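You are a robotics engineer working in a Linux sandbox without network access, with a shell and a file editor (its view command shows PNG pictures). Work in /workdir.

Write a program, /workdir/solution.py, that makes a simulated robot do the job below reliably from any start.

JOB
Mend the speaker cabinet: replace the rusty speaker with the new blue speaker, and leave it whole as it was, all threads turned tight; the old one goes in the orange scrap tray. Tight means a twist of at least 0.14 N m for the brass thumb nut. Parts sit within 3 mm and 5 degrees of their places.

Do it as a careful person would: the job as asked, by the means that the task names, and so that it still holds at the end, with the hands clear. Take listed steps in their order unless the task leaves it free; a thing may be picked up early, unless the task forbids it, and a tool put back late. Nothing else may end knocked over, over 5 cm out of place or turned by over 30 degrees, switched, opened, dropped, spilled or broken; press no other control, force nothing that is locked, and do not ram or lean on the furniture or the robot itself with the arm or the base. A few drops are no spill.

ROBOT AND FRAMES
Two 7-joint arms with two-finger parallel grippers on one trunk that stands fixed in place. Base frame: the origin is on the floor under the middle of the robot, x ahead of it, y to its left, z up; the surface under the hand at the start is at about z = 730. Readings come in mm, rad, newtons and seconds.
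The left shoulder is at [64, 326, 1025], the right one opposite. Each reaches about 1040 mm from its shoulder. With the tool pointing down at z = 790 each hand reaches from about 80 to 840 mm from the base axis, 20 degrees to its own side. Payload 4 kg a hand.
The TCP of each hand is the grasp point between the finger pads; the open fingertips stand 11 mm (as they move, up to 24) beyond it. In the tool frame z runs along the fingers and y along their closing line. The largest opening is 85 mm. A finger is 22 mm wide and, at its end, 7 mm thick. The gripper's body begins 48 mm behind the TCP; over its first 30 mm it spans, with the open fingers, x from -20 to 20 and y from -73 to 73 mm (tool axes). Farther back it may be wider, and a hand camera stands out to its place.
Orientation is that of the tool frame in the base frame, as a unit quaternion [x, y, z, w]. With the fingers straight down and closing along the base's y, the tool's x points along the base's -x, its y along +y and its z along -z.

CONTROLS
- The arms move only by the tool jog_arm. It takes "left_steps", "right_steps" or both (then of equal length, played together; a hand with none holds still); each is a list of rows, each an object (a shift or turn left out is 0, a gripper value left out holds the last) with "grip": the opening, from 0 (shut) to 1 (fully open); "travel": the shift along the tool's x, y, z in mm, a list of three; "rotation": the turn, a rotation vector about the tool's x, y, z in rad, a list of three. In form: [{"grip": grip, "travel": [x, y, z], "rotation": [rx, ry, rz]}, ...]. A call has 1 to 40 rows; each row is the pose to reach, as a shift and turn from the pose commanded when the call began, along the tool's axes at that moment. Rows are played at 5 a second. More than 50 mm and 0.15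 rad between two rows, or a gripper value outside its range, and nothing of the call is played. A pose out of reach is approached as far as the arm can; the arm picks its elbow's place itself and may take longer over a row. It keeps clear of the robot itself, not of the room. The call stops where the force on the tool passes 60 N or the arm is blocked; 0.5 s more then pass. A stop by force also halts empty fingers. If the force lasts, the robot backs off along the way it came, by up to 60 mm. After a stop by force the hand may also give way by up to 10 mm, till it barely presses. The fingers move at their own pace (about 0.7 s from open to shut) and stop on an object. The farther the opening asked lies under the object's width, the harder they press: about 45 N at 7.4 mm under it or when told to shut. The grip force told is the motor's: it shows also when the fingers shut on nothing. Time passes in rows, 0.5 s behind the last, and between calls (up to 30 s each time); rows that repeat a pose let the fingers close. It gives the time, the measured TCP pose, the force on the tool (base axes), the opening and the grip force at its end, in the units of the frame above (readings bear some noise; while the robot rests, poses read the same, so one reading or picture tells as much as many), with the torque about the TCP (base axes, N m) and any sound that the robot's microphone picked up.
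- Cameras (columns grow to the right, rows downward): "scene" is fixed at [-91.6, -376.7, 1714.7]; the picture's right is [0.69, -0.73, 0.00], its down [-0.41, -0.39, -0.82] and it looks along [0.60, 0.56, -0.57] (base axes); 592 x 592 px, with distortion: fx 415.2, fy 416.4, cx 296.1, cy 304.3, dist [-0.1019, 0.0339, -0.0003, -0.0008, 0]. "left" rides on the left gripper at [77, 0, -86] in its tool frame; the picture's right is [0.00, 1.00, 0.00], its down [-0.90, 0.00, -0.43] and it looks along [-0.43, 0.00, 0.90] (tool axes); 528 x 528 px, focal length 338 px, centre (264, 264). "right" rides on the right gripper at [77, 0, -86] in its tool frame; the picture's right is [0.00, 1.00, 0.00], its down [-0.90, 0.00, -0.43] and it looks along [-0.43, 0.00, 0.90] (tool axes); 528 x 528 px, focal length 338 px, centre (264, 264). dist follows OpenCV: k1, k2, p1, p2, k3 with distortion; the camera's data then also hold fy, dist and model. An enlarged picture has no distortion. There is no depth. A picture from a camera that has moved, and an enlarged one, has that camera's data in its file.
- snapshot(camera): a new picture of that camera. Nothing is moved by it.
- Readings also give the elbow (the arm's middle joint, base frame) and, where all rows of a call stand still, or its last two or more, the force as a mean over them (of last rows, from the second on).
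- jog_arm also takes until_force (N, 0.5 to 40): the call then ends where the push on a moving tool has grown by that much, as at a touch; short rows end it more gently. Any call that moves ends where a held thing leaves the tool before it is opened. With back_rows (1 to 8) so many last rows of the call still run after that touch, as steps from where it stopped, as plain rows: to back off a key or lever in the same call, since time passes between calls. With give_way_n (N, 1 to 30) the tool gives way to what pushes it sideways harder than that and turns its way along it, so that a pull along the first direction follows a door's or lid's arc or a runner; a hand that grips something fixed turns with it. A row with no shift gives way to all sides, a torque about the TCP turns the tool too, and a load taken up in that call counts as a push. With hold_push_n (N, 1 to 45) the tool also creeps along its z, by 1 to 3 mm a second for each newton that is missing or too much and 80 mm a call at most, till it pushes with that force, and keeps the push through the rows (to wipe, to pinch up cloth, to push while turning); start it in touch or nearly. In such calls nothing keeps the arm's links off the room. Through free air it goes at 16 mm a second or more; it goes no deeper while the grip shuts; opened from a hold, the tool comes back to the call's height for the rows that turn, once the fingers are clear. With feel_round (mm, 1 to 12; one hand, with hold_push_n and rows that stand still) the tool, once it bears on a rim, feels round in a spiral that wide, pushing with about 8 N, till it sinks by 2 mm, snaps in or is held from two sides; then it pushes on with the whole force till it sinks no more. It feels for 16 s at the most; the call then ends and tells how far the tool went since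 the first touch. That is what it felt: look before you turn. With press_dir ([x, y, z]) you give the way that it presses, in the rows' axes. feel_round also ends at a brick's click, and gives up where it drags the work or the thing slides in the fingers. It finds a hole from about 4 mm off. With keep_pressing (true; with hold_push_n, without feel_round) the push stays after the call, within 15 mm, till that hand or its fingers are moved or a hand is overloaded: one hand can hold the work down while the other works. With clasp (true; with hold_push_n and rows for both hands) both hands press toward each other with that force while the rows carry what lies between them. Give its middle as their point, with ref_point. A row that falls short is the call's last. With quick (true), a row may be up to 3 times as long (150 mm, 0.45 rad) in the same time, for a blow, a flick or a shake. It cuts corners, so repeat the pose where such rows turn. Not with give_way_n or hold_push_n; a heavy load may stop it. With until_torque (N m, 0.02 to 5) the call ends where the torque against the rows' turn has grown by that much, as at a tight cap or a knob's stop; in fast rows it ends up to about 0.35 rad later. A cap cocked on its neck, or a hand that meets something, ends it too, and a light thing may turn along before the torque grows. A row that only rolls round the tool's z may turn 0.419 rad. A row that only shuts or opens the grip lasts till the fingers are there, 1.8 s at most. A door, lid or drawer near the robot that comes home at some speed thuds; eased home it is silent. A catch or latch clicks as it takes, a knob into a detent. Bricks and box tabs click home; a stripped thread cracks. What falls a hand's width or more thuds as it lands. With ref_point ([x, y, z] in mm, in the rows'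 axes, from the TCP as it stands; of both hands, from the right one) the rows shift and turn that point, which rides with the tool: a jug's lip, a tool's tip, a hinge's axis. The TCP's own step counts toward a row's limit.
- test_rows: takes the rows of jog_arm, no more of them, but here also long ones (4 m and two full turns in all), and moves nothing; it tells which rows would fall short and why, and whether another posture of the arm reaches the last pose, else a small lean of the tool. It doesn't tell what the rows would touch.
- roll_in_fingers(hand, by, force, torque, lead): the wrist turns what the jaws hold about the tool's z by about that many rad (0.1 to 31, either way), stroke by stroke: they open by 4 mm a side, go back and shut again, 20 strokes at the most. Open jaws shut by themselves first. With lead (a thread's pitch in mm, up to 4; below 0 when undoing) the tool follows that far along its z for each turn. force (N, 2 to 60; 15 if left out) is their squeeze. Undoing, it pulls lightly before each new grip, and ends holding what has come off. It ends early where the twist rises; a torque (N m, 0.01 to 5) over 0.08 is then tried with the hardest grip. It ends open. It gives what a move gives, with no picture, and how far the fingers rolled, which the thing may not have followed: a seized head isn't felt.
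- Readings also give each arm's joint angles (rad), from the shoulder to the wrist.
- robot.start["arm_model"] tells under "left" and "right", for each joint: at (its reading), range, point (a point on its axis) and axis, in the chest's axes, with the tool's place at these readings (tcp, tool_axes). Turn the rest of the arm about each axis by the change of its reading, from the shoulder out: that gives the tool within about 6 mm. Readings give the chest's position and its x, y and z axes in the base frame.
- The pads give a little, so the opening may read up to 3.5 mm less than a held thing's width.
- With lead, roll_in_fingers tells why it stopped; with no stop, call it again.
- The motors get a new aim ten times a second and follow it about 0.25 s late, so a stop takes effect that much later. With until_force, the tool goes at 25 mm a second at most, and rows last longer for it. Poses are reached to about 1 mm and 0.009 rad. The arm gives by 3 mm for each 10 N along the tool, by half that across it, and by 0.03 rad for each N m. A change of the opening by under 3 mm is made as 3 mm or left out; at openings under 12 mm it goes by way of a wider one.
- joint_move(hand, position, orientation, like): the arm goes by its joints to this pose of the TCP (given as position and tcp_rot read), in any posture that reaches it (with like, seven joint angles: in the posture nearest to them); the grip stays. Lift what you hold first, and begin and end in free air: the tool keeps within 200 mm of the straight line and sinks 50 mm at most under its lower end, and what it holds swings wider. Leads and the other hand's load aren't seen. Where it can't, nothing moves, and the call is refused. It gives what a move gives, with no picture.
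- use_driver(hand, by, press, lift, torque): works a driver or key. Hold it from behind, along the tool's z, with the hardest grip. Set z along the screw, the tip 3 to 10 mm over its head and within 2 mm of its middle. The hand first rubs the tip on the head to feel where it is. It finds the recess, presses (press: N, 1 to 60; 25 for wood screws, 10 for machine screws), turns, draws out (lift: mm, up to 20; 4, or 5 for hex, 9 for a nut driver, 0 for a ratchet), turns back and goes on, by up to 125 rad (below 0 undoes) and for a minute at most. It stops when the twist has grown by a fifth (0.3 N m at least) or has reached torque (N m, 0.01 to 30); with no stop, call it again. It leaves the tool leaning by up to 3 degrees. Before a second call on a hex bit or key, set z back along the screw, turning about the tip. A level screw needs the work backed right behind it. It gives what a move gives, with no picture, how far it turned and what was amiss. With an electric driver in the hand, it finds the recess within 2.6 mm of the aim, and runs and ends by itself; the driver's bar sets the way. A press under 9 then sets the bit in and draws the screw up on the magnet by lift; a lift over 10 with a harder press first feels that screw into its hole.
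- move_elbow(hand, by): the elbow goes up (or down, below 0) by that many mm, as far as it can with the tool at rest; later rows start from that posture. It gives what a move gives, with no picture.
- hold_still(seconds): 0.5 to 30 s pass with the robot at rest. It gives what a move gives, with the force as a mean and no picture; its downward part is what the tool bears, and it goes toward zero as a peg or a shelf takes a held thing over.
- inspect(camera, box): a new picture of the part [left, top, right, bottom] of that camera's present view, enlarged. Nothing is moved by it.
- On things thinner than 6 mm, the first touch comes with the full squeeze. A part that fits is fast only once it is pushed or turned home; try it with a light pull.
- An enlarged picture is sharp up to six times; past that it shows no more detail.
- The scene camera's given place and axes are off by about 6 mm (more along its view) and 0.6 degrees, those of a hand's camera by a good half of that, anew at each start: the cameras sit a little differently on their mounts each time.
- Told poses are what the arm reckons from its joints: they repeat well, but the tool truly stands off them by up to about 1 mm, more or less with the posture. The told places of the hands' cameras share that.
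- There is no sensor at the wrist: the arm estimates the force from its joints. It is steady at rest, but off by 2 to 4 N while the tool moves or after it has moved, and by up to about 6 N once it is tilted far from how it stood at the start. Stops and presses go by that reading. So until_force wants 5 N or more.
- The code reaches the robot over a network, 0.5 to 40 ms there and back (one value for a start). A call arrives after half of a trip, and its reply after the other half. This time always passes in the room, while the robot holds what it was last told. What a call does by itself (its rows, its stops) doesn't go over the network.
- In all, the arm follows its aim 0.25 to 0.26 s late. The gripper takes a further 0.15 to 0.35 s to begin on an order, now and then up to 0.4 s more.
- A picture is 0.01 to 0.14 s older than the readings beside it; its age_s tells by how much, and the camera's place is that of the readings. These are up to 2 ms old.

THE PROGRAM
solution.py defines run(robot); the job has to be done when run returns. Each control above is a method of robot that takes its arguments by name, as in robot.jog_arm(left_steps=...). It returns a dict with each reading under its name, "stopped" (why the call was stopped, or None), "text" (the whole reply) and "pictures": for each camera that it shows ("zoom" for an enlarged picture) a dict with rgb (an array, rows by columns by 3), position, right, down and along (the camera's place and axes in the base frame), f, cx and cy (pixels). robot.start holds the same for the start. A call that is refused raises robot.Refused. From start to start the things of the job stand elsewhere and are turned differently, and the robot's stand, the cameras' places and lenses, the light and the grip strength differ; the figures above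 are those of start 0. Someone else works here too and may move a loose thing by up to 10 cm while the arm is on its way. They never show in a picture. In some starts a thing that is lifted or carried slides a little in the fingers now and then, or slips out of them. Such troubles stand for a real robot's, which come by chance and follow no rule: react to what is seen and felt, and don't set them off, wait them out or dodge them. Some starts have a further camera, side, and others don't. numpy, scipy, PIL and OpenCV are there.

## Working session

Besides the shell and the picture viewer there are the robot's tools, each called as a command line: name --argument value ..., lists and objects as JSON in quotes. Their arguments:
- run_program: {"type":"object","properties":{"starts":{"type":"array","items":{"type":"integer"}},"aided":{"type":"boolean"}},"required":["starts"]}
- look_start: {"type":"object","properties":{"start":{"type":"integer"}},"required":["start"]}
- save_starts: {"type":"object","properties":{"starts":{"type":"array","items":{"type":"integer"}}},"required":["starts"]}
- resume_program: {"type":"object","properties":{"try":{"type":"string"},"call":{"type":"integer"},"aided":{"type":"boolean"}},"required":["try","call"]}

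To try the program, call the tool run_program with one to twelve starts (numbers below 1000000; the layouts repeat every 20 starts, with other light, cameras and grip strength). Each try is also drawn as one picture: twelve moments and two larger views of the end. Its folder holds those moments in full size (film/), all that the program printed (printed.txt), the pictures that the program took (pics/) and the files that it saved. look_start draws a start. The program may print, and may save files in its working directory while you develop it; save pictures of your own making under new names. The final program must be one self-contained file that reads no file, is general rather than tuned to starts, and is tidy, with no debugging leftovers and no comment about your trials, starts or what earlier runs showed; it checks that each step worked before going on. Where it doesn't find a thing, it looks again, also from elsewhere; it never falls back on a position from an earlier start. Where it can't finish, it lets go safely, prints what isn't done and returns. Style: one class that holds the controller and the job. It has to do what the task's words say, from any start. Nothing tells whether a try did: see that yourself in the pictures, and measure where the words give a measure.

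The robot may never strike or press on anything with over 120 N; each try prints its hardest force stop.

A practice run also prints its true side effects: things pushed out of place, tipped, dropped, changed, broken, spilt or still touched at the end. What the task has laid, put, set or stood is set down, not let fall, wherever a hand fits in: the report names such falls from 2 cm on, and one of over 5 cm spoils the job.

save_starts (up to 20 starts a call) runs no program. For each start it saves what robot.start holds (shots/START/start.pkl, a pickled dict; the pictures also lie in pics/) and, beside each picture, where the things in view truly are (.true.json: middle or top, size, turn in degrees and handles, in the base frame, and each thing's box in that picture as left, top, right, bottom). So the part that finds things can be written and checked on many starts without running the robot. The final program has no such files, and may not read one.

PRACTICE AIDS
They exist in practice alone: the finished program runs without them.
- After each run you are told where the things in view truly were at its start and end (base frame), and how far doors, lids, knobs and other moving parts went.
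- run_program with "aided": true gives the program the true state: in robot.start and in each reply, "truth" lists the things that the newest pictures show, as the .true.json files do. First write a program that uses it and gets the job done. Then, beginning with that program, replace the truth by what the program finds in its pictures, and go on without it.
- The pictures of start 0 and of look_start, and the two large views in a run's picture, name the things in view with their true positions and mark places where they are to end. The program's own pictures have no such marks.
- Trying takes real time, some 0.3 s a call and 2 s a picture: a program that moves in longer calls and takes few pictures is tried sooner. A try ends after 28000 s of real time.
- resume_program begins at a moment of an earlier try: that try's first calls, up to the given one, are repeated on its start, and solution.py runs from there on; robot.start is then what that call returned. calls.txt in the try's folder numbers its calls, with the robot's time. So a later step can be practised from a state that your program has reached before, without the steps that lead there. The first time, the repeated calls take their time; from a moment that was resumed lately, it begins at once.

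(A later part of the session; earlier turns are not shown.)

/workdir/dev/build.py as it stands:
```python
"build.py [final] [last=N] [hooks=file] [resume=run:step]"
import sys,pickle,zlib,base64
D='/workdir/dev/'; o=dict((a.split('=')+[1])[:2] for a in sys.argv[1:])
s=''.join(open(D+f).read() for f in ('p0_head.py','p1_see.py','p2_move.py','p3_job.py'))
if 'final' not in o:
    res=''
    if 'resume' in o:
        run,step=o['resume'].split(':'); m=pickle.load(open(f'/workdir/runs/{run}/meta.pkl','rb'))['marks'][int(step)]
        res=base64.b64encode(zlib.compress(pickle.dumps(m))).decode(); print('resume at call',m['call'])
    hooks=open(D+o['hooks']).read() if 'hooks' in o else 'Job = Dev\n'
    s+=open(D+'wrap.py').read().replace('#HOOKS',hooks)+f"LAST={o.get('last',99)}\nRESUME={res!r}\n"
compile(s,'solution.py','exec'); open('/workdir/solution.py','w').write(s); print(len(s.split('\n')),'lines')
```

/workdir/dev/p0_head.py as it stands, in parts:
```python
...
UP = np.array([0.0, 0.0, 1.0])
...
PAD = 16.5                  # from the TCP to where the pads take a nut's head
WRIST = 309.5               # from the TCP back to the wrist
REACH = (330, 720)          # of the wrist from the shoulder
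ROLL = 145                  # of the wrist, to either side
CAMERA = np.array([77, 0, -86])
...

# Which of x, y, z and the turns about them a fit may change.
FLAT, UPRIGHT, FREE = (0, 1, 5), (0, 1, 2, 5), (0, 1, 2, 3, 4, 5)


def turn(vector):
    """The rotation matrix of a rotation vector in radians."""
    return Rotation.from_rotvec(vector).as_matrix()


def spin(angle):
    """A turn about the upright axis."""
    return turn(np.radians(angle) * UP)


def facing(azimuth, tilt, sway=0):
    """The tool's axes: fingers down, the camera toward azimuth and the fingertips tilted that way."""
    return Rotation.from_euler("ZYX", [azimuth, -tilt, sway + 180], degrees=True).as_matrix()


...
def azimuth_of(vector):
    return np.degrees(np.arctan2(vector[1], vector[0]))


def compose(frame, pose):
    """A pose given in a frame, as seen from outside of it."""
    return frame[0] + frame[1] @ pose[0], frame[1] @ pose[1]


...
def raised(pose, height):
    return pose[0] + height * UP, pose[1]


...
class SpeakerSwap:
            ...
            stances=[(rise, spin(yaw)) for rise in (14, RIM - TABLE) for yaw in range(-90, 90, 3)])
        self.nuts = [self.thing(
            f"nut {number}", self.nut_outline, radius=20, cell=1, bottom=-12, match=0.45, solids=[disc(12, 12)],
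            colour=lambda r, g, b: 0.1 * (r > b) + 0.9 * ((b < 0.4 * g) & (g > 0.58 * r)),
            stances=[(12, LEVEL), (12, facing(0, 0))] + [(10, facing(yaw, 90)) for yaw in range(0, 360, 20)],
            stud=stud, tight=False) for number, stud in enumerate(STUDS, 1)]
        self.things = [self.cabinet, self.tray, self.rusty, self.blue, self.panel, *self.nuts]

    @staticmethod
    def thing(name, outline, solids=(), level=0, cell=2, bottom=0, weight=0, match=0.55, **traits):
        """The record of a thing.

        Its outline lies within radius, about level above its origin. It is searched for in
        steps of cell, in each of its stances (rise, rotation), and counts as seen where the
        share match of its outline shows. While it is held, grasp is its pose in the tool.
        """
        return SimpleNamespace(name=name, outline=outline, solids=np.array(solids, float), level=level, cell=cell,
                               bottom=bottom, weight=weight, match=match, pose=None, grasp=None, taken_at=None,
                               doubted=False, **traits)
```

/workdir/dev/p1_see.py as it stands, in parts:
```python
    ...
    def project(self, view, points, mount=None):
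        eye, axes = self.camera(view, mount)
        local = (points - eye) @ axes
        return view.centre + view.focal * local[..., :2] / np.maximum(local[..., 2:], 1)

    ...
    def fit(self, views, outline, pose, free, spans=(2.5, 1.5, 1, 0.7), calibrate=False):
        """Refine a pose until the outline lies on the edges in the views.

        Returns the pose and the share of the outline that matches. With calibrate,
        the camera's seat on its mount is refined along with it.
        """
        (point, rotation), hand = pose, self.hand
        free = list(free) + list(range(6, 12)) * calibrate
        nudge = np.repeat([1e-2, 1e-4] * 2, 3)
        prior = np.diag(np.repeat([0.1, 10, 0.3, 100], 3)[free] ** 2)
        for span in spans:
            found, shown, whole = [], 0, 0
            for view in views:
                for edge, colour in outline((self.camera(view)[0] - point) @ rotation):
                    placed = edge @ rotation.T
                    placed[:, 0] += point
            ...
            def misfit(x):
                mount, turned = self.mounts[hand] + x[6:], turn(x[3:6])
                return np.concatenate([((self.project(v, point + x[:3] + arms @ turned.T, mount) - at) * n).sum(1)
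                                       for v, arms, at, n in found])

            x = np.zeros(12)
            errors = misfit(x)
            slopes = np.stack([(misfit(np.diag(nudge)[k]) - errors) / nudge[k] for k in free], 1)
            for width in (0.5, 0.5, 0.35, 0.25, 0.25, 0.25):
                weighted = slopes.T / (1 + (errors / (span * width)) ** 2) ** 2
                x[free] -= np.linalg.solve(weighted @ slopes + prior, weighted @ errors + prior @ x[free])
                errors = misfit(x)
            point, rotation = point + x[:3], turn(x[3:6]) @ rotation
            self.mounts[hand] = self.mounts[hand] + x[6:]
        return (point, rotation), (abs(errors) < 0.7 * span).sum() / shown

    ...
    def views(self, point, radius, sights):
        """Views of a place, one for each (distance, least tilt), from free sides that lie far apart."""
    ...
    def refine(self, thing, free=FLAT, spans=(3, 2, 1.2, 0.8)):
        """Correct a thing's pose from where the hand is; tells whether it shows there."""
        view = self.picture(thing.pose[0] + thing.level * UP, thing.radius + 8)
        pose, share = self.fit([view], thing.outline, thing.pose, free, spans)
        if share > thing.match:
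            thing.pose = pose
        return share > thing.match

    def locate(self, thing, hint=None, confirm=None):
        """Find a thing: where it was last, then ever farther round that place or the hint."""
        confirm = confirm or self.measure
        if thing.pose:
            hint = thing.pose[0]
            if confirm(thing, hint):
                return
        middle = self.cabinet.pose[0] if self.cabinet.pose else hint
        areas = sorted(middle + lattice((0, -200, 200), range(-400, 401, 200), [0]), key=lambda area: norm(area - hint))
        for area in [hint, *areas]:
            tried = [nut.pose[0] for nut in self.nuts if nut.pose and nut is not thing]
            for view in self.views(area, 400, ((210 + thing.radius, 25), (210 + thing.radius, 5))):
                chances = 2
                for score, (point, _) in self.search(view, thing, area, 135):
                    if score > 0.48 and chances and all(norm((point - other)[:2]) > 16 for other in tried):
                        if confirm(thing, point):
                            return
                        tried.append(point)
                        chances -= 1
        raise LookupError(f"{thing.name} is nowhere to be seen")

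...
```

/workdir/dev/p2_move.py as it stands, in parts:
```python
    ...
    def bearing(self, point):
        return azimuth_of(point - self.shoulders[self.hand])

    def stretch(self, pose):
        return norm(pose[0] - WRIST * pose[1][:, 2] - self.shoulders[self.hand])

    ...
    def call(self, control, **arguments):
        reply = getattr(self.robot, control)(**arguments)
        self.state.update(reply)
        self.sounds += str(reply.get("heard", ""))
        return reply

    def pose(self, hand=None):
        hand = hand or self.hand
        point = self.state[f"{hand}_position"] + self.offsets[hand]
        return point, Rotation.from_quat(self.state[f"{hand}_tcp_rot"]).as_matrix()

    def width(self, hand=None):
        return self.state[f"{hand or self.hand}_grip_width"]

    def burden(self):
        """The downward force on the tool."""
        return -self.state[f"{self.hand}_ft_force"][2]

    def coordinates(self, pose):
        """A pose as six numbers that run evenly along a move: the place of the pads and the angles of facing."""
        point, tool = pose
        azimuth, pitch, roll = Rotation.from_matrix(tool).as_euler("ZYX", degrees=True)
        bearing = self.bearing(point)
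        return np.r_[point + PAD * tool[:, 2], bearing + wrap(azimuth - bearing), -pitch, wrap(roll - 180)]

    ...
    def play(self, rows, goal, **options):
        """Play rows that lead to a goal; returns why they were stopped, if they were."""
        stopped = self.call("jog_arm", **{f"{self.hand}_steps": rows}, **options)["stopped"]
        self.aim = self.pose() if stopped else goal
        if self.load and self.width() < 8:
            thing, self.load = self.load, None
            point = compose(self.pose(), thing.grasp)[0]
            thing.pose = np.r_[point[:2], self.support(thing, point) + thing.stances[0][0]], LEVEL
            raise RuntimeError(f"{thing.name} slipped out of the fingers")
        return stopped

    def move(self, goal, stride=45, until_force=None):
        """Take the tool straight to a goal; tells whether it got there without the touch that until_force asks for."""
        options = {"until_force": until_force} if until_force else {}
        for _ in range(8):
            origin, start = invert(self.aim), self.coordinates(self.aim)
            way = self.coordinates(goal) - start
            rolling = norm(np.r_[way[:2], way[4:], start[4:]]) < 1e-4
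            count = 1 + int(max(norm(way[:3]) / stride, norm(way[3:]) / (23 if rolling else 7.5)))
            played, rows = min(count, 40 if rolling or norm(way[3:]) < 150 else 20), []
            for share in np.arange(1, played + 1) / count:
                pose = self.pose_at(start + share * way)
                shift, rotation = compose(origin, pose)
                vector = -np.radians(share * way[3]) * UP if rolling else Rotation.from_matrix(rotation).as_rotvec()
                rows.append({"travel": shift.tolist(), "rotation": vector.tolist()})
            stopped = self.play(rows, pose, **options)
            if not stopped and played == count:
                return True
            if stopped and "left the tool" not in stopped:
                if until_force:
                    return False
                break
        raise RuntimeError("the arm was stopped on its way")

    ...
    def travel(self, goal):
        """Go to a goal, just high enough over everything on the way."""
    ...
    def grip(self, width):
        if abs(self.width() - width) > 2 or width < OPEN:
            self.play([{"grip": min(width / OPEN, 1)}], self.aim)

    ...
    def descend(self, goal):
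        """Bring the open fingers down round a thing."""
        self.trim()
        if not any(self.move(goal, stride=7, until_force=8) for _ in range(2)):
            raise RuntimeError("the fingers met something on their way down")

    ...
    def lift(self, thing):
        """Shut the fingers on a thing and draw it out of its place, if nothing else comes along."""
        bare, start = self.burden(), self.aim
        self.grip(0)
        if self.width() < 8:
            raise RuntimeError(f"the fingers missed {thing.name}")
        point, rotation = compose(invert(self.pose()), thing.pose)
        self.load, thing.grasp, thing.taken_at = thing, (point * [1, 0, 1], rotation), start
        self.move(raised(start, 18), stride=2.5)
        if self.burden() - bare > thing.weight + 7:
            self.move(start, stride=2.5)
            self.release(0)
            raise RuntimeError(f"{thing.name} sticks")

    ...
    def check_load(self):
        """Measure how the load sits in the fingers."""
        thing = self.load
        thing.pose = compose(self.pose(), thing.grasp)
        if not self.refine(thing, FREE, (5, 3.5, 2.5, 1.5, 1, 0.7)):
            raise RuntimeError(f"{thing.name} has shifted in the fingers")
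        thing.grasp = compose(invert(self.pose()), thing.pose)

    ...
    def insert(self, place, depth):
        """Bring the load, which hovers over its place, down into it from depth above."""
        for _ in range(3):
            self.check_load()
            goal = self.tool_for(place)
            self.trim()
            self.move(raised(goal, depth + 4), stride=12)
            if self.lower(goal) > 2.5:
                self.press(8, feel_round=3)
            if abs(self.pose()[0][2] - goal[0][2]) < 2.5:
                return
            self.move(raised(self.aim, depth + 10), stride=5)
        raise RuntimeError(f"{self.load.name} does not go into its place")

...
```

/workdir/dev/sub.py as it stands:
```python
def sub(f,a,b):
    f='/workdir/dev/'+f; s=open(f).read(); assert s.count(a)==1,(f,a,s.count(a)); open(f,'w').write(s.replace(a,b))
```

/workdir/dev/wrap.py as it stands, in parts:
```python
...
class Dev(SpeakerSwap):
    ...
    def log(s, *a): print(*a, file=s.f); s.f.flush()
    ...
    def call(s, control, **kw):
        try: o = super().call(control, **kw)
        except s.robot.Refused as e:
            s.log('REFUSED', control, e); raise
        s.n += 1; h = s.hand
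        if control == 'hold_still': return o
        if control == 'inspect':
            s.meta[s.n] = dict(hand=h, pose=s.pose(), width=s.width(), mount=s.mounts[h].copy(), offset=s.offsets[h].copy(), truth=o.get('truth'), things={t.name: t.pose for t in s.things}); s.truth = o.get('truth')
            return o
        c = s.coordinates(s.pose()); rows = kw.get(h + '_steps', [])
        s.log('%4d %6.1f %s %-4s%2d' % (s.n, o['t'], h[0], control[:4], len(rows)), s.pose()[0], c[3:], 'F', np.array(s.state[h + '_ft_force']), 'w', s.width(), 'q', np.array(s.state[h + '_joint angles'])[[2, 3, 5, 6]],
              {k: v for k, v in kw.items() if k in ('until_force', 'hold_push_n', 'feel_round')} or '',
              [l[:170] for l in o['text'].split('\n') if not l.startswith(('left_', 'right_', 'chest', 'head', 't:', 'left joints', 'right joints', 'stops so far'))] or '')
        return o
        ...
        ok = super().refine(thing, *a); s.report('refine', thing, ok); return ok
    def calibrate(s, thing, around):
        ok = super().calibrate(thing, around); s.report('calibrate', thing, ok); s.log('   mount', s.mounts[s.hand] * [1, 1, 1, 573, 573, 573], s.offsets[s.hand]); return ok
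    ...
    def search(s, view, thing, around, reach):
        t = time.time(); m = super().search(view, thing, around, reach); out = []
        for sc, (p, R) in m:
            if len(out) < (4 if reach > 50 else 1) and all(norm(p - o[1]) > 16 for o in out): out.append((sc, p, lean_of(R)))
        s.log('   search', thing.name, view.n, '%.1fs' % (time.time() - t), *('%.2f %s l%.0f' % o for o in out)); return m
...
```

View /tmp/a.jpg

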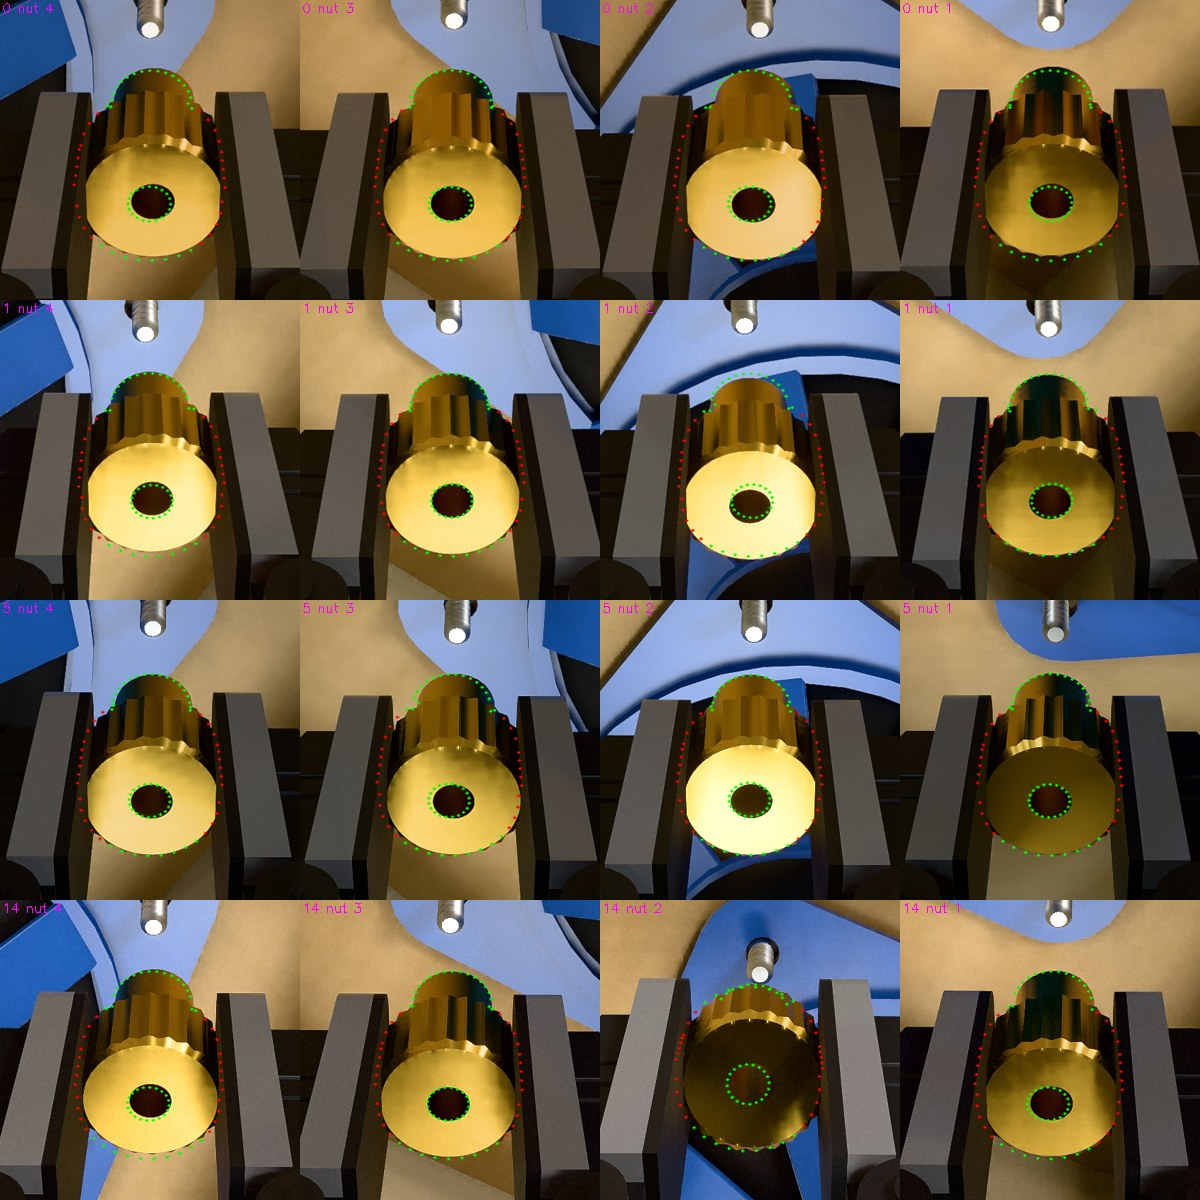

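```bash
cd /workdir/dev && python - <<'EOF'
from sub import sub
sub('p0_head.py','''# Which of x, y, z and the turns about them a fit may change.
FLAT, UPRIGHT, FREE = (0, 1, 5), (0, 1, 2, 5), (0, 1, 2, 3, 4, 5)
''','''# Which of x, y, z and the turns about them a fit may change; x is the fingers' closing line.
SLIDE, FLAT, UPRIGHT, FREE = (0, 2), (0, 1, 5), (0, 1, 2, 5), (0, 1, 2, 3, 4, 5)
''')
sub('p0_head.py','''REACH = (330, 720)          # of the wrist from the shoulder
''','''REACH = (330, 720)          # of the wrist from the shoulder, with some to spare
''')
sub('p1_see.py','''        (point, rotation), hand = pose, self.hand
''','''        (point, rotation), hand, axes = pose, self.hand, spin(azimuth_of(views[0].tool[:, 1]))
''')
sub('p1_see.py','''                mount, turned = self.mounts[hand] + x[6:], turn(x[3:6])
                return np.concatenate([((self.project(v, point + x[:3] + arms @ turned.T, mount) - at) * n).sum(1)
''','''                moved, turned, mount = point + axes @ x[:3], turn(axes @ x[3:6]), self.mounts[hand] + x[6:]
                return np.concatenate([((self.project(v, moved + arms @ turned.T, mount) - at) * n).sum(1)
''')
sub('p1_see.py','''point + x[:3], turn(x[3:6]) @ rotation''','''point + axes @ x[:3], turn(axes @ x[3:6]) @ rotation''')
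sub('p2_move.py','''        if not self.refine(thing, FREE, (5, 3.5, 2.5, 1.5, 1, 0.7)):''','''        if not self.refine(thing, FREE if thing.weight else SLIDE, (5, 3.5, 2.5, 1.5, 1, 0.7)):''')
sub('p2_move.py','''        """Measure how the load sits in the fingers."""''','''        """Measure how the load sits in the fingers. A light one may slide down in them, but does not swing."""''')
sub('p2_move.py','''    @staticmethod
    def pose_at(coordinates):
        tool = facing(*coordinates[3:])
        return coordinates[:3] - PAD * tool[:, 2], tool
''','''    def pose_at(self, coordinates):
        """The pose for six such numbers, drawn back as far as it is out of reach."""
        tool = facing(*coordinates[3:])
        point = coordinates[:3] - PAD * tool[:, 2]
        excess = max(0, self.stretch((point, tool)) - REACH[1] - 8)
        return point - excess * spin(self.bearing(point))[:, 0], tool
''')
sub('p2_move.py','''        stopped = self.call("jog_arm", **{f"{self.hand}_steps": rows}, **options)["stopped"]
''','''        reply = self.call("jog_arm", **{f"{self.hand}_steps": rows}, **options)
        stopped = reply["stopped"] or ("fell short" if "out of reach" in reply["text"] else None)
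''')
sub('p2_move.py','stride=45, until','stride=40, until')
sub('p2_move.py','''            if abs(self.pose()[0][2] - goal[0][2]) < 2.5:''','''            if self.pose()[0][2] < goal[0][2] + 2.5:''')
EOF
cat > h_pop.py <<'EOF'
class Job(Dev):
    def steps(s): return [('a', s.find_cabinet), ('b', s.pop)]
    def pop(s):
        hold = compose(s.panel.pose, (26 * UP, facing(90, 0)))
        s.grip(38); s.travel(raised(hold, 35)); s.descend(hold); s.call('hold_still', seconds=0.5); bare = s.burden(); s.grip(0); out = []
        for h in np.arange(1.5, 22, 1.5):
            s.move(raised(hold, h)); out.append('%.0f' % (s.burden() - bare))
            if 'pop' in s.sounds: break
        print('pull', *out, s.sounds, 'grip', s.state['left_grip_force'])
        if 'pop' not in s.sounds: s.move(hold, stride=2); s.grip(38); s.move(raised(hold, 40))
        else: s.move(hold, stride=2); s.grip(38); s.move(raised(hold, 40))
        raise Stop
EOF
python build.py hooks=h_pop.py
```

```text
1248 lines
```

run_program --starts '[101,102,103,104,105,106,107,108,109,110,111,112]'

```text
start 101: the program ran to its end; ended at 58 s after 38 calls; force stops 0; side effects: none; picture: runs/014_start101/film.png
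truly, at the start (base frame, mm): new blue speaker middle [813.0, -154.0, 766.0], turned -92.0 degrees; brass thumb nut middle [632.0, 189.0, 774.0], turned -90.0 degrees; brass thumb nut middle [632.0, 91.0, 774.0], turned -90.0 degrees; brown back panel middle [681.0, 140.0, 818.0], turned -90.0 degrees; rusty speaker middle [681.0, 140.0, 782.0], turned -90.0 degrees; cab scrap top [568.0, -170.0, 746.0], turned -90.0 degrees; orange scrap tray middle [568.0, -170.0, 756.0], turned -90.0 degrees; cream speaker cabinet middle [670.0, 140.0, 779.0], turned -90.0 degrees; speaker cabinet work board middle [646.0, 140.0, 744.0], turned -90.0 degrees
truly, at the end (base frame, mm): new blue speaker middle [813.0, -154.0, 766.0], turned -92.0 degrees; brass thumb nut middle [632.0, 189.0, 774.0], turned -90.0 degrees; brass thumb nut middle [632.0, 91.0, 774.0], turned -90.0 degrees; brown back panel middle [681.0, 140.0, 819.0], turned -90.0 degrees; rusty speaker middle [681.0, 140.0, 782.0], turned -90.0 degrees; cab scrap top [568.0, -170.0, 746.0], turned -90.0 degrees; cream speaker cabinet middle [670.0, 140.0, 779.0], turned -90.0 degrees; speaker cabinet work board middle [646.0, 140.0, 744.0], turned -90.0 degrees; speaker cabinet leaflet middle [929.0, 136.0, 863.0], turned -91.0 degrees; orange scrap tray middle [568.0, -170.0, 756.0], turned -90.0 degrees; purple jack plug middle [840.0, 422.0, 736.0], turned -180.0 degrees; black power plug middle [882.0, -130.0, 736.0], turned 0.0 degrees; purple jack plug middle [882.0, 422.0, 736.0], turned 180.0 degrees; black power lead middle [861.0, -242.0, 733.0]
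pull 2 5 -1 pop grip 44.6
t 58.4

start 102: the program ran to its end; ended at 60 s after 40 calls; force stops 0; side effects: none; picture: runs/014_start102/film.png
truly, at the start (base frame, mm): new blue speaker middle [800.0, -152.0, 766.0], turned 5.0 degrees; brass thumb nut middle [632.0, 189.0, 774.0], turned -90.0 degrees; brass thumb nut middle [632.0, 91.0, 774.0], turned -90.0 degrees; brown back panel middle [681.0, 140.0, 818.0], turned -90.0 degrees; rusty speaker middle [681.0, 140.0, 782.0], turned -90.0 degrees; cab scrap top [568.0, -170.0, 746.0], turned -90.0 degrees; orange scrap tray middle [568.0, -170.0, 756.0], turned -90.0 degrees; cream speaker cabinet middle [670.0, 140.0, 779.0], turned -90.0 degrees; speaker cabinet work board middle [646.0, 140.0, 744.0], turned -90.0 degrees
truly, at the end (base frame, mm): new blue speaker middle [800.0, -152.0, 766.0], turned 5.0 degrees; brass thumb nut middle [632.0, 189.0, 774.0], turned -90.0 degrees; brass thumb nut middle [632.0, 91.0, 774.0], turned -90.0 degrees; brown back panel middle [681.0, 140.0, 819.0], turned -90.0 degrees; rusty speaker middle [681.0, 140.0, 782.0], turned -90.0 degrees; cab scrap top [568.0, -170.0, 746.0], turned -90.0 degrees; cream speaker cabinet middle [670.0, 140.0, 779.0], turned -90.0 degrees; speaker cabinet work board middle [646.0, 140.0, 744.0], turned -90.0 degrees; speaker cabinet leaflet middle [973.0, 153.0, 863.0], turned -86.0 degrees; orange scrap tray middle [568.0, -170.0, 756.0], turned -90.0 degrees; purple jack plug middle [840.0, 422.0, 736.0], turned -180.0 degrees; purple jack plug middle [882.0, 422.0, 736.0], turned 180.0 degrees; black power lead middle [861.0, -242.0, 733.0]
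pull 3 6 11 14 1 pop grip 46.2
t 60.3

start 103: the program ran to its end; ended at 62 s after 41 calls; force stops 0; side effects: none; picture: runs/014_start103/film.png
truly, at the start (base frame, mm): new blue speaker middle [744.0, -159.0, 766.0], turned 48.0 degrees; brass thumb nut middle [632.0, 189.0, 774.0], turned -90.0 degrees; brass thumb nut middle [632.0, 91.0, 774.0], turned -90.0 degrees; brown back panel middle [681.0, 140.0, 818.0], turned -90.0 degrees; rusty speaker middle [681.0, 140.0, 782.0], turned -90.0 degrees; cab scrap top [568.0, -170.0, 746.0], turned -90.0 degrees; cream speaker cabinet middle [670.0, 140.0, 779.0], turned -90.0 degrees; speaker cabinet work board middle [646.0, 140.0, 744.0], turned -90.0 degrees; orange scrap tray middle [568.0, -170.0, 756.0], turned -90.0 degrees
truly, at the end (base frame, mm): new blue speaker middle [744.0, -159.0, 766.0], turned 48.0 degrees; brass thumb nut middle [632.0, 189.0, 774.0], turned -90.0 degrees; brass thumb nut middle [632.0, 91.0, 774.0], turned -90.0 degrees; brown back panel middle [681.0, 140.0, 821.0], turned -91.0 degrees; rusty speaker middle [681.0, 140.0, 782.0], turned -90.0 degrees; cab scrap top [568.0, -170.0, 746.0], turned -90.0 degrees; cream speaker cabinet middle [670.0, 140.0, 779.0], turned -90.0 degrees; speaker cabinet work board middle [646.0, 140.0, 744.0], turned -90.0 degrees; speaker cabinet leaflet middle [990.0, 145.0, 863.0], turned -89.0 degrees; black power plug middle [840.0, -130.0, 736.0], turned 0.0 degrees; orange scrap tray middle [568.0, -170.0, 756.0], turned -90.0 degrees; purple jack plug middle [840.0, 422.0, 736.0], turned -180.0 degrees; black power plug middle [882.0, -130.0, 736.0], turned 0.0 degrees; purple jack plug middle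 [882.0, 422.0, 736.0], turned 180.0 degrees; black power lead middle [861.0, -242.0, 733.0]
pull 2 7 9 12 12 2 pop grip 53.4
t 62.5

start 104: the program ran to its end; ended at 61 s after 40 calls; force stops 0; side effects: none; picture: runs/014_start104/film.png
truly, at the start (base frame, mm): new blue speaker middle [744.0, -128.0, 766.0], turned -31.0 degrees; brass thumb nut middle [632.0, 189.0, 774.0], turned -90.0 degrees; brass thumb nut middle [632.0, 91.0, 774.0], turned -90.0 degrees; brown back panel middle [681.0, 140.0, 818.0], turned -90.0 degrees; rusty speaker middle [681.0, 140.0, 782.0], turned -90.0 degrees; cab scrap top [568.0, -170.0, 746.0], turned -90.0 degrees; orange scrap tray middle [568.0, -170.0, 756.0], turned -90.0 degrees
truly, at the end (base frame, mm): new blue speaker middle [744.0, -128.0, 766.0], turned -31.0 degrees; brass thumb nut middle [632.0, 189.0, 774.0], turned -90.0 degrees; brass thumb nut middle [632.0, 91.0, 774.0], turned -90.0 degrees; brown back panel middle [681.0, 140.0, 819.0], turned -90.0 degrees; rusty speaker middle [681.0, 140.0, 782.0], turned -90.0 degrees; cab scrap top [568.0, -170.0, 746.0], turned -90.0 degrees; cream speaker cabinet middle [670.0, 140.0, 779.0], turned -90.0 degrees; speaker cabinet work board middle [646.0, 140.0, 744.0], turned -90.0 degrees; speaker cabinet leaflet middle [972.0, 120.0, 863.0], turned -88.0 degrees; black power plug middle [840.0, -130.0, 736.0], turned 0.0 degrees; orange scrap tray middle [568.0, -170.0, 756.0], turned -90.0 degrees; purple jack plug middle [840.0, 422.0, 736.0], turned -180.0 degrees; black power plug middle [882.0, -130.0, 736.0], turned 0.0 degrees; purple jack plug middle [882.0, 422.0, 736.0], turned 180.0 degrees; black power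 lead middle [861.0, -242.0, 733.0]
pull 5 8 12 14 5 pop grip 50.3
t 61.3

start 105: the program ran to its end; ended at 58 s after 38 calls; force stops 0; side effects: none; picture: runs/014_start105/film.png
truly, at the start (base frame, mm): new blue speaker middle [737.0, 25.0, 766.0], turned 99.0 degrees; brass thumb nut middle [632.0, 289.0, 774.0], turned -90.0 degrees; brass thumb nut middle [632.0, 191.0, 774.0], turned -90.0 degrees; brown back panel middle [681.0, 240.0, 818.0], turned -90.0 degrees; rusty speaker middle [681.0, 240.0, 782.0], turned -90.0 degrees; cab scrap top [568.0, -70.0, 746.0], turned -90.0 degrees; orange scrap tray middle [568.0, -70.0, 756.0], turned -90.0 degrees; cream speaker cabinet middle [670.0, 240.0, 779.0], turned -90.0 degrees; speaker cabinet work board middle [646.0, 240.0, 744.0], turned -90.0 degrees
truly, at the end (base frame, mm): new blue speaker middle [737.0, 25.0, 766.0], turned 99.0 degrees; brass thumb nut middle [632.0, 289.0, 774.0], turned -90.0 degrees; brass thumb nut middle [632.0, 191.0, 774.0], turned -90.0 degrees; brown back panel middle [681.0, 240.0, 819.0], turned -90.0 degrees; rusty speaker middle [681.0, 240.0, 782.0], turned -90.0 degrees; cab scrap top [568.0, -70.0, 746.0], turned -90.0 degrees; cream speaker cabinet middle [670.0, 240.0, 779.0], turned -90.0 degrees; speaker cabinet work board middle [646.0, 240.0, 744.0], turned -90.0 degrees; speaker cabinet leaflet middle [981.0, 246.0, 863.0], turned -101.0 degrees; black power plug middle [840.0, -29.0, 736.0], turned 0.0 degrees; orange scrap tray middle [568.0, -70.0, 756.0], turned -90.0 degrees; purple jack plug middle [840.0, 522.0, 736.0], turned -180.0 degrees; black power plug middle [882.0, -29.0, 736.0], turned 0.0 degrees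; purple jack plug middle [882.0, 522.0, 736.0], turned 180.0 degrees; black power lead middle [861.0, -141.0, 733.0]
pull 3 8 3 pop grip 56.3
t 57.8

start 106: the program ran to its end; ended at 59 s after 39 calls; force stops 0; side effects: none; picture: runs/014_start106/film.png
truly, at the start (base frame, mm): new blue speaker middle [736.0, -50.0, 766.0], turned -90.0 degrees; brass thumb nut middle [632.0, 239.0, 774.0], turned -90.0 degrees; brass thumb nut middle [632.0, 141.0, 774.0], turned -90.0 degrees; brown back panel middle [681.0, 190.0, 818.0], turned -90.0 degrees; rusty speaker middle [681.0, 190.0, 782.0], turned -90.0 degrees; cab scrap top [568.0, -120.0, 746.0], turned -90.0 degrees; orange scrap tray middle [568.0, -120.0, 756.0], turned -90.0 degrees; cream speaker cabinet middle [670.0, 190.0, 779.0], turned -90.0 degrees; speaker cabinet work board middle [646.0, 190.0, 744.0], turned -90.0 degrees
truly, at the end (base frame, mm): new blue speaker middle [736.0, -50.0, 766.0], turned -90.0 degrees; brass thumb nut middle [632.0, 239.0, 774.0], turned -90.0 degrees; brass thumb nut middle [632.0, 141.0, 774.0], turned -90.0 degrees; brown back panel middle [681.0, 189.0, 819.0], turned -90.0 degrees; rusty speaker middle [681.0, 190.0, 782.0], turned -90.0 degrees; cab scrap top [568.0, -120.0, 746.0], turned -90.0 degrees; cream speaker cabinet middle [670.0, 190.0, 779.0], turned -90.0 degrees; speaker cabinet work board middle [646.0, 190.0, 744.0], turned -90.0 degrees; speaker cabinet leaflet middle [991.0, 177.0, 863.0], turned -100.0 degrees; black power plug middle [840.0, -80.0, 736.0], turned 0.0 degrees; orange scrap tray middle [568.0, -120.0, 756.0], turned -90.0 degrees; purple jack plug middle [840.0, 472.0, 736.0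], turned -180.0 degrees; black power plug middle [882.0, -80.0, 736.0], turned 0.0 degrees; purple jack plug middle [882.0, 472.0, 736.0], turned 180.0 degrees; black power lead middle [861.0, -192.0, 733.0]
pull 2 5 8 3 pop grip 52.3
t 58.9

start 107: the program ran to its end; ended at 63 s after 38 calls; force stops 0; side effects: none; picture: runs/014_start107/film.png
truly, at the start (base frame, mm): new blue speaker middle [760.0, -193.0, 766.0], turned 170.0 degrees; brass thumb nut middle [632.0, 139.0, 774.0], turned -90.0 degrees; brass thumb nut middle [632.0, 41.0, 774.0], turned -90.0 degrees; brown back panel middle [681.0, 90.0, 818.0], turned -90.0 degrees; rusty speaker middle [681.0, 90.0, 782.0], turned -90.0 degrees; cab scrap top [568.0, -220.0, 746.0], turned -90.0 degrees; cream speaker cabinet middle [670.0, 90.0, 779.0], turned -90.0 degrees; speaker cabinet work board middle [646.0, 90.0, 744.0], turned -90.0 degrees; orange scrap tray middle [568.0, -220.0, 756.0], turned -90.0 degrees
truly, at the end (base frame, mm): new blue speaker middle [760.0, -193.0, 766.0], turned 170.0 degrees; brass thumb nut middle [632.0, 139.0, 774.0], turned -90.0 degrees; brass thumb nut middle [632.0, 41.0, 774.0], turned -90.0 degrees; brown back panel middle [681.0, 89.0, 819.0], turned -90.0 degrees; rusty speaker middle [681.0, 90.0, 782.0], turned -90.0 degrees; cab scrap top [568.0, -220.0, 746.0], turned -90.0 degrees; cream speaker cabinet middle [670.0, 90.0, 779.0], turned -90.0 degrees; speaker cabinet work board middle [646.0, 90.0, 744.0], turned -90.0 degrees; speaker cabinet leaflet middle [985.0, 100.0, 863.0], turned -84.0 degrees; black power plug middle [840.0, -180.0, 736.0], turned 0.0 degrees; orange scrap tray middle [568.0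, -220.0, 756.0], turned -90.0 degrees; purple jack plug middle [840.0, 372.0, 736.0], turned -180.0 degrees; black power plug middle [882.0, -180.0, 736.0], turned 0.0 degrees; purple jack plug middle [882.0, 372.0, 736.0], turned 180.0 degrees; black power lead middle [861.0, -292.0, 733.0]
pull 3 7 2 pop grip 50.7
t 63.0

start 108: the program ran to its end; ended at 61 s after 39 calls; force stops 0; side effects: none; picture: runs/014_start108/film.png
truly, at the start (base frame, mm): new blue speaker middle [759.0, -155.0, 766.0], turned -79.0 degrees; brass thumb nut middle [632.0, 189.0, 774.0], turned -90.0 degrees; brass thumb nut middle [632.0, 91.0, 774.0], turned -90.0 degrees; brown back panel middle [681.0, 140.0, 818.0], turned -90.0 degrees; rusty speaker middle [681.0, 140.0, 782.0], turned -90.0 degrees; cab scrap top [568.0, -170.0, 746.0], turned -90.0 degrees; orange scrap tray middle [568.0, -170.0, 756.0], turned -90.0 degrees; cream speaker cabinet middle [670.0, 140.0, 779.0], turned -90.0 degrees; speaker cabinet work board middle [646.0, 140.0, 744.0], turned -90.0 degrees
truly, at the end (base frame, mm): new blue speaker middle [759.0, -155.0, 766.0], turned -79.0 degrees; brass thumb nut middle [632.0, 189.0, 774.0], turned -90.0 degrees; brass thumb nut middle [632.0, 91.0, 774.0], turned -90.0 degrees; brown back panel middle [681.0, 140.0, 819.0], turned -90.0 degrees; rusty speaker middle [681.0, 140.0, 782.0], turned -90.0 degrees; cab scrap top [568.0, -170.0, 746.0], turned -90.0 degrees; cream speaker cabinet middle [670.0, 140.0, 779.0], turned -90.0 degrees; speaker cabinet work board middle [646.0, 140.0, 744.0], turned -90.0 degrees; speaker cabinet leaflet middle [968.0, 156.0, 863.0], turned -89.0 degrees; orange scrap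 tray middle [568.0, -170.0, 756.0], turned -90.0 degrees; purple jack plug middle [840.0, 422.0, 736.0], turned -180.0 degrees; black power plug middle [882.0, -130.0, 736.0], turned 0.0 degrees; purple jack plug middle [882.0, 422.0, 736.0], turned 180.0 degrees; black power lead middle [861.0, -242.0, 733.0]
pull 4 8 11 3 pop grip 44.8
t 60.8

start 109: the program ran to its end; ended at 58 s after 39 calls; force stops 0; side effects: none; picture: runs/014_start109/film.png
truly, at the start (base frame, mm): new blue speaker middle [741.0, -134.0, 766.0], turned -115.0 degrees; brass thumb nut middle [632.0, 189.0, 774.0], turned -90.0 degrees; brass thumb nut middle [632.0, 91.0, 774.0], turned -90.0 degrees; brown back panel middle [681.0, 140.0, 818.0], turned -90.0 degrees; rusty speaker middle [681.0, 140.0, 782.0], turned -90.0 degrees; cab scrap top [568.0, -170.0, 746.0], turned -90.0 degrees; orange scrap tray middle [568.0, -170.0, 756.0], turned -90.0 degrees; cream speaker cabinet middle [670.0, 140.0, 779.0], turned -90.0 degrees; speaker cabinet work board middle [646.0, 140.0, 744.0], turned -90.0 degrees; black power plug middle [840.0, -129.0, 736.0], turned 0.0 degrees
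truly, at the end (base frame, mm): new blue speaker middle [741.0, -134.0, 766.0], turned -115.0 degrees; brass thumb nut middle [632.0, 189.0, 774.0], turned -90.0 degrees; brass thumb nut middle [632.0, 91.0, 774.0], turned -90.0 degrees; brown back panel middle [681.0, 140.0, 821.0], turned -90.0 degrees; rusty speaker middle [681.0, 140.0, 782.0], turned -90.0 degrees; cab scrap top [568.0, -170.0, 746.0], turned -90.0 degrees; cream speaker cabinet middle [670.0, 140.0, 779.0], turned -90.0 degrees; speaker cabinet work board middle [646.0, 140.0, 744.0], turned -90.0 degrees; speaker cabinet leaflet middle [958.0, 133.0, 863.0], turned -89.0 degrees; black power plug middle [840.0, -129.0, 736.0], turned 0.0 degrees; orange scrap tray middle [568.0, -170.0, 756.0], turned -90.0 degrees; purple jack plug middle [840.0, 422.0, 736.0], turned -180.0 degrees; black power plug middle [882.0, -129.0, 736.0], turned 0.0 degrees; purple jack plug middle [882.0, 422.0, 736.0], turned 180.0 degrees; black power lead middle [861.0, -241.0, 733.0]
pull 0 4 6 1 pop grip 46.1
t 58.4

start 110: the program ran to its end; ended at 59 s after 40 calls; force stops 0; side effects: none; picture: runs/014_start110/film.png
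truly, at the start (base frame, mm): new blue speaker middle [743.0, -79.0, 766.0], turned -17.0 degrees; brass thumb nut middle [632.0, 239.0, 774.0], turned -90.0 degrees; brass thumb nut middle [632.0, 141.0, 774.0], turned -90.0 degrees; brown back panel middle [681.0, 190.0, 818.0], turned -90.0 degrees; rusty speaker middle [681.0, 190.0, 782.0], turned -90.0 degrees; cab scrap top [568.0, -120.0, 746.0], turned -90.0 degrees; orange scrap tray middle [568.0, -120.0, 756.0], turned -90.0 degrees; cream speaker cabinet middle [670.0, 190.0, 779.0], turned -90.0 degrees; speaker cabinet work board middle [646.0, 190.0, 744.0], turned -90.0 degrees
truly, at the end (base frame, mm): new blue speaker middle [743.0, -79.0, 766.0], turned -17.0 degrees; brass thumb nut middle [632.0, 239.0, 774.0], turned -90.0 degrees; brass thumb nut middle [632.0, 141.0, 774.0], turned -90.0 degrees; brown back panel middle [681.0, 189.0, 819.0], turned -90.0 degrees; rusty speaker middle [681.0, 190.0, 782.0], turned -90.0 degrees; cab scrap top [568.0, -120.0, 746.0], turned -90.0 degrees; cream speaker cabinet middle [670.0, 190.0, 779.0], turned -90.0 degrees; speaker cabinet work board middle [646.0, 190.0, 744.0], turned -90.0 degrees; speaker cabinet leaflet middle [950.0, 204.0, 863.0], turned -95.0 degrees; black power plug middle [840.0, -80.0, 736.0], turned 0.0 degrees; orange scrap tray middle [568.0, -120.0, 756.0], turned -90.0 degrees; purple jack plug middle [840.0, 472.0, 736.0], turned -180.0 degrees; black power plug middle [882.0, -80.0, 736.0], turned 0.0 degrees; purple jack plug middle [882.0, 472.0, 736.0], turned 180.0 degrees; black power lead middle [861.0, -192.0, 733.0]
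pull 2 6 10 14 4 pop grip 53.4
t 58.9

start 111: the program ran to its end; ended at 59 s after 38 calls; force stops 0; side effects: none; picture: runs/014_start111/film.png
truly, at the start (base frame, mm): new blue speaker middle [755.0, -169.0, 766.0], turned 72.0 degrees; brass thumb nut middle [632.0, 189.0, 774.0], turned -90.0 degrees; brass thumb nut middle [632.0, 91.0, 774.0], turned -90.0 degrees; brown back panel middle [681.0, 140.0, 818.0], turned -90.0 degrees; rusty speaker middle [681.0, 140.0, 782.0], turned -90.0 degrees; cab scrap top [568.0, -170.0, 746.0], turned -90.0 degrees; orange scrap tray middle [568.0, -170.0, 756.0], turned -90.0 degrees; cream speaker cabinet middle [670.0, 140.0, 779.0], turned -90.0 degrees; speaker cabinet work board middle [646.0, 140.0, 744.0], turned -90.0 degrees; black power plug middle [840.0, -130.0, 736.0], turned 0.0 degrees
truly, at the end (base frame, mm): new blue speaker middle [755.0, -169.0, 766.0], turned 72.0 degrees; brass thumb nut middle [632.0, 189.0, 774.0], turned -90.0 degrees; brass thumb nut middle [632.0, 91.0, 774.0], turned -90.0 degrees; brown back panel middle [681.0, 140.0, 819.0], turned -90.0 degrees; rusty speaker middle [681.0, 140.0, 782.0], turned -90.0 degrees; cab scrap top [568.0, -170.0, 746.0], turned -90.0 degrees; cream speaker cabinet middle [670.0, 140.0, 779.0], turned -90.0 degrees; speaker cabinet work board middle [646.0, 140.0, 744.0], turned -90.0 degrees; speaker cabinet leaflet middle [995.0, 137.0, 863.0], turned -89.0 degrees; black power plug middle [840.0, -130.0, 736.0], turned 0.0 degrees; orange scrap tray middle [568.0, -170.0, 756.0], turned -90.0 degrees; purple jack plug middle [840.0, 422.0, 736.0], turned -180.0 degrees; black power plug middle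 [882.0, -130.0, 736.0], turned 0.0 degrees; purple jack plug middle [882.0, 422.0, 736.0], turned 180.0 degrees; black power lead middle [861.0, -242.0, 733.0]
pull 2 9 2 pop grip 42.9
t 58.7

start 112: the program ran to its end; ended at 60 s after 39 calls; force stops 0; side effects: none; picture: runs/014_start112/film.png
truly, at the start (base frame, mm): new blue speaker middle [736.0, -100.0, 766.0], turned -90.0 degrees; brass thumb nut middle [632.0, 189.0, 774.0], turned -90.0 degrees; brass thumb nut middle [632.0, 91.0, 774.0], turned -90.0 degrees; brown back panel middle [681.0, 140.0, 818.0], turned -90.0 degrees; rusty speaker middle [681.0, 140.0, 782.0], turned -90.0 degrees; cab scrap top [568.0, -170.0, 746.0], turned -90.0 degrees; orange scrap tray middle [568.0, -170.0, 756.0], turned -90.0 degrees; cream speaker cabinet middle [670.0, 140.0, 779.0], turned -90.0 degrees; speaker cabinet work board middle [646.0, 140.0, 744.0], turned -90.0 degrees; black power plug middle [840.0, -130.0, 736.0], turned 0.0 degrees; black power lead middle [861.0, -242.0, 733.0]
truly, at the end (base frame, mm): new blue speaker middle [736.0, -100.0, 766.0], turned -90.0 degrees; brass thumb nut middle [632.0, 189.0, 774.0], turned -90.0 degrees; brass thumb nut middle [632.0, 91.0, 774.0], turned -90.0 degrees; brown back panel middle [683.0, 140.0, 822.0], turned -90.0 degrees; rusty speaker middle [681.0, 140.0, 782.0], turned -90.0 degrees; cab scrap top [568.0, -170.0, 746.0], turned -90.0 degrees; cream speaker cabinet middle [670.0, 140.0, 779.0], turned -90.0 degrees; speaker cabinet work board middle [646.0, 140.0, 744.0], turned -90.0 degrees; speaker cabinet leaflet middle [967.0, 132.0, 863.0], turned -89.0 degrees; black power plug middle [840.0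, -130.0, 736.0], turned 0.0 degrees; orange scrap tray middle [568.0, -170.0, 756.0], turned -90.0 degrees; purple jack plug middle [840.0, 422.0, 736.0], turned -180.0 degrees; black power plug middle [882.0, -130.0, 736.0], turned 0.0 degrees; purple jack plug middle [882.0, 422.0, 736.0], turned 180.0 degrees; black power lead middle [861.0, -242.0, 733.0]
pull 1 6 8 2 pop grip 56.9
t 59.9
```

```bash
cd /workdir/dev && python - <<'EOF'
from sub import sub
sub('p2_move.py','''        self.move(raised(start, 18), stride=2.5)
''','''        self.move(raised(start, 18), stride=20 if thing is self.panel and self.passes else 2.5)
''')
sub('p2_move.py','''        """Shut the fingers on a thing and draw it out of its place, if nothing else comes along."""''',
'''        """Shut the fingers on a thing and draw it out of its place, if nothing else comes along.

        A panel that has held on against a slow pull is given a short tug.
        """''')
sub('wrap.py',"""'w', s.width(), 'q',""","""'T %.2f' % s.state[h + '_torque'][2], 'w', s.width(), 'q',""")
EOF
cat > an.py <<'EOF'
"an.py RUNPREFIX : anomalies in the logs"
import sys,glob,re
for d in sorted(glob.glob(f'/workdir/runs/{sys.argv[1]}*')):
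    try: L=open(d+'/log.txt').read().split('\n')
    except OSError: continue
    out=[]; step=None; low=[]; T=0; sh=[]; last=''
    for l in L:
        if l.startswith('===='): step=l.split()[2]
        m=re.match(r' *(\d+) +[\d.]+ [lr] ',l)
        if m: last=m.group(1)
        tag=f'  s{step} c{last} '
        if l.startswith(('RuntimeError','LookupError','REFUSED','##')): out.append(tag+l[:150])
        if '   >' in l:
            if ' False' in l: out.append(tag+re.sub(r' yaw \S+| head \S+','',l.strip())[:150])
            else:
                q=max(map(float,l.split('] ')[-1].split())) if 'calibrate' not in l else float(l.split()[-1])
                if q<0.66: low.append(f"s{step}:{' '.join(l.split(' True')[0].split()[1:]).replace('the ','')}={q}")
                lean=float(re.search(r'lean (\S+)',l).group(1))
                if lean>5: out.append(tag+re.sub(r' yaw \S+','',l.strip())[:110])
        if 'short' in l and l.startswith('   short'):
            v=float(l.split()[1]); sh.append(v)
        m=re.search(r' T (\S+) ',l)
        if m: T=max(T,abs(float(m.group(1))))
        if re.search(r"feel_round|out of reach|blocked|passed its|thud|crack|left the tool",l): out.append(tag+re.sub(r' q \[[^]]*\]','',l[12:])[:210])
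    print(d.split('/')[-1],'Tmax',T,'short',sh and (min(sh),max(sh)),*low); 
    if out: print('\n'.join(out))
EOF
python an.py 013; python build.py
```

```text
013_start0 Tmax 0 short (-1.9, 0.5)
013_start1 Tmax 0 short (-2.6, 9.8)
  s11 c597 l jog_ 3 [728.6  91.8 816.4] [-59.9  -2.4  -2.2] F [ 0.5 -0.2 -0.4] w 18.4  ['left hand out of reach, approached as far as the arm can: row 3 (row 3: joint 4 at its end (1 is at the shoulder); short by 5.0 mm a
  s11 c600 l jog_ 6 [730.5  95.1 796.3] [-60.1  -4.7  -0.3] F [-0.2  0.9  2. ] w 18.0 {'hold_push_n': 8, 'feel_round': 3} ['left hand out of reach, approached as far as the arm can: row 6 (row 6: joint 4 at its end (1 is 
  s11 c607 l jog_ 6 [729.1  88.1 799.6] [-59.5  -1.8   0. ] F [ 0.5 -0.4  1.8] w 18.0 {'hold_push_n': 8, 'feel_round': 3} ['the left tool went since the first touch: [-1.9, -0.7, -8.4]', 'stopped in row 6 (left hand): it 
013_start14 Tmax 0 short (-2.5, 6.5) s11:refine nut 2=0.56
  s8 c453 > refine the new speaker False [ 736.1 -200.1  742.1] lean 0.0 [455] 0.06
  s8 c453 RuntimeError: the new speaker is no longer where it was
  s8 c463 > measure the new speaker False [ 749.3 -199.9  760.9] lean 0.6 [462, 465] 0.20 0.10 0.12 0.11 0.14 0.10 0.19 0.10
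  s8 c466 r jog_ 9 [ 726.5 -192.3  930. ] [-102.3   11.1    0.4] F [-0.5 -0.7  0.5] w 85.1  ['right hand out of reach, approached as far as the arm can: row 5 (row 5: joint 4 at its end (1 is at the shoulder); short by 1
  s9 c543 l jog_ 6 [631.8  -8.6 802.4] [-70.8  -1.7  -0.6] F [-0.4  0.9  0.6] w 19.6 {'hold_push_n': 8, 'feel_round': 3} ['the left tool went since the first touch: [-0.2, 3.5, -8.2]', 'stopped in row 6 (left hand): it s
013_start5 Tmax 0 short (-1.6, 8.4) s1:measure scrap tray=0.61
  s11 c588 l jog_ 6 [729.4 190.2 801.8] [-51.7  -1.4  -1.3] F [ 0.9 -1.  -1. ] w 17.8 {'hold_push_n': 8, 'feel_round': 3} ['the left tool went since the first touch: [0.4, -0.6, -8.3]', 'stopped in row 6 (left hand): it s
  s12 c646 l jog_ 8 [693.  573.2 793.7] [-18.9  -0.    0. ] F [ 1.  -1.2 -0.6] w 0.0  ['stopped in row 8 (left hand): the held thing left the tool; the commanded pose is now the measured one']
  s12 c646 RuntimeError: nut 1 slipped out of the fingers
1240 lines
```

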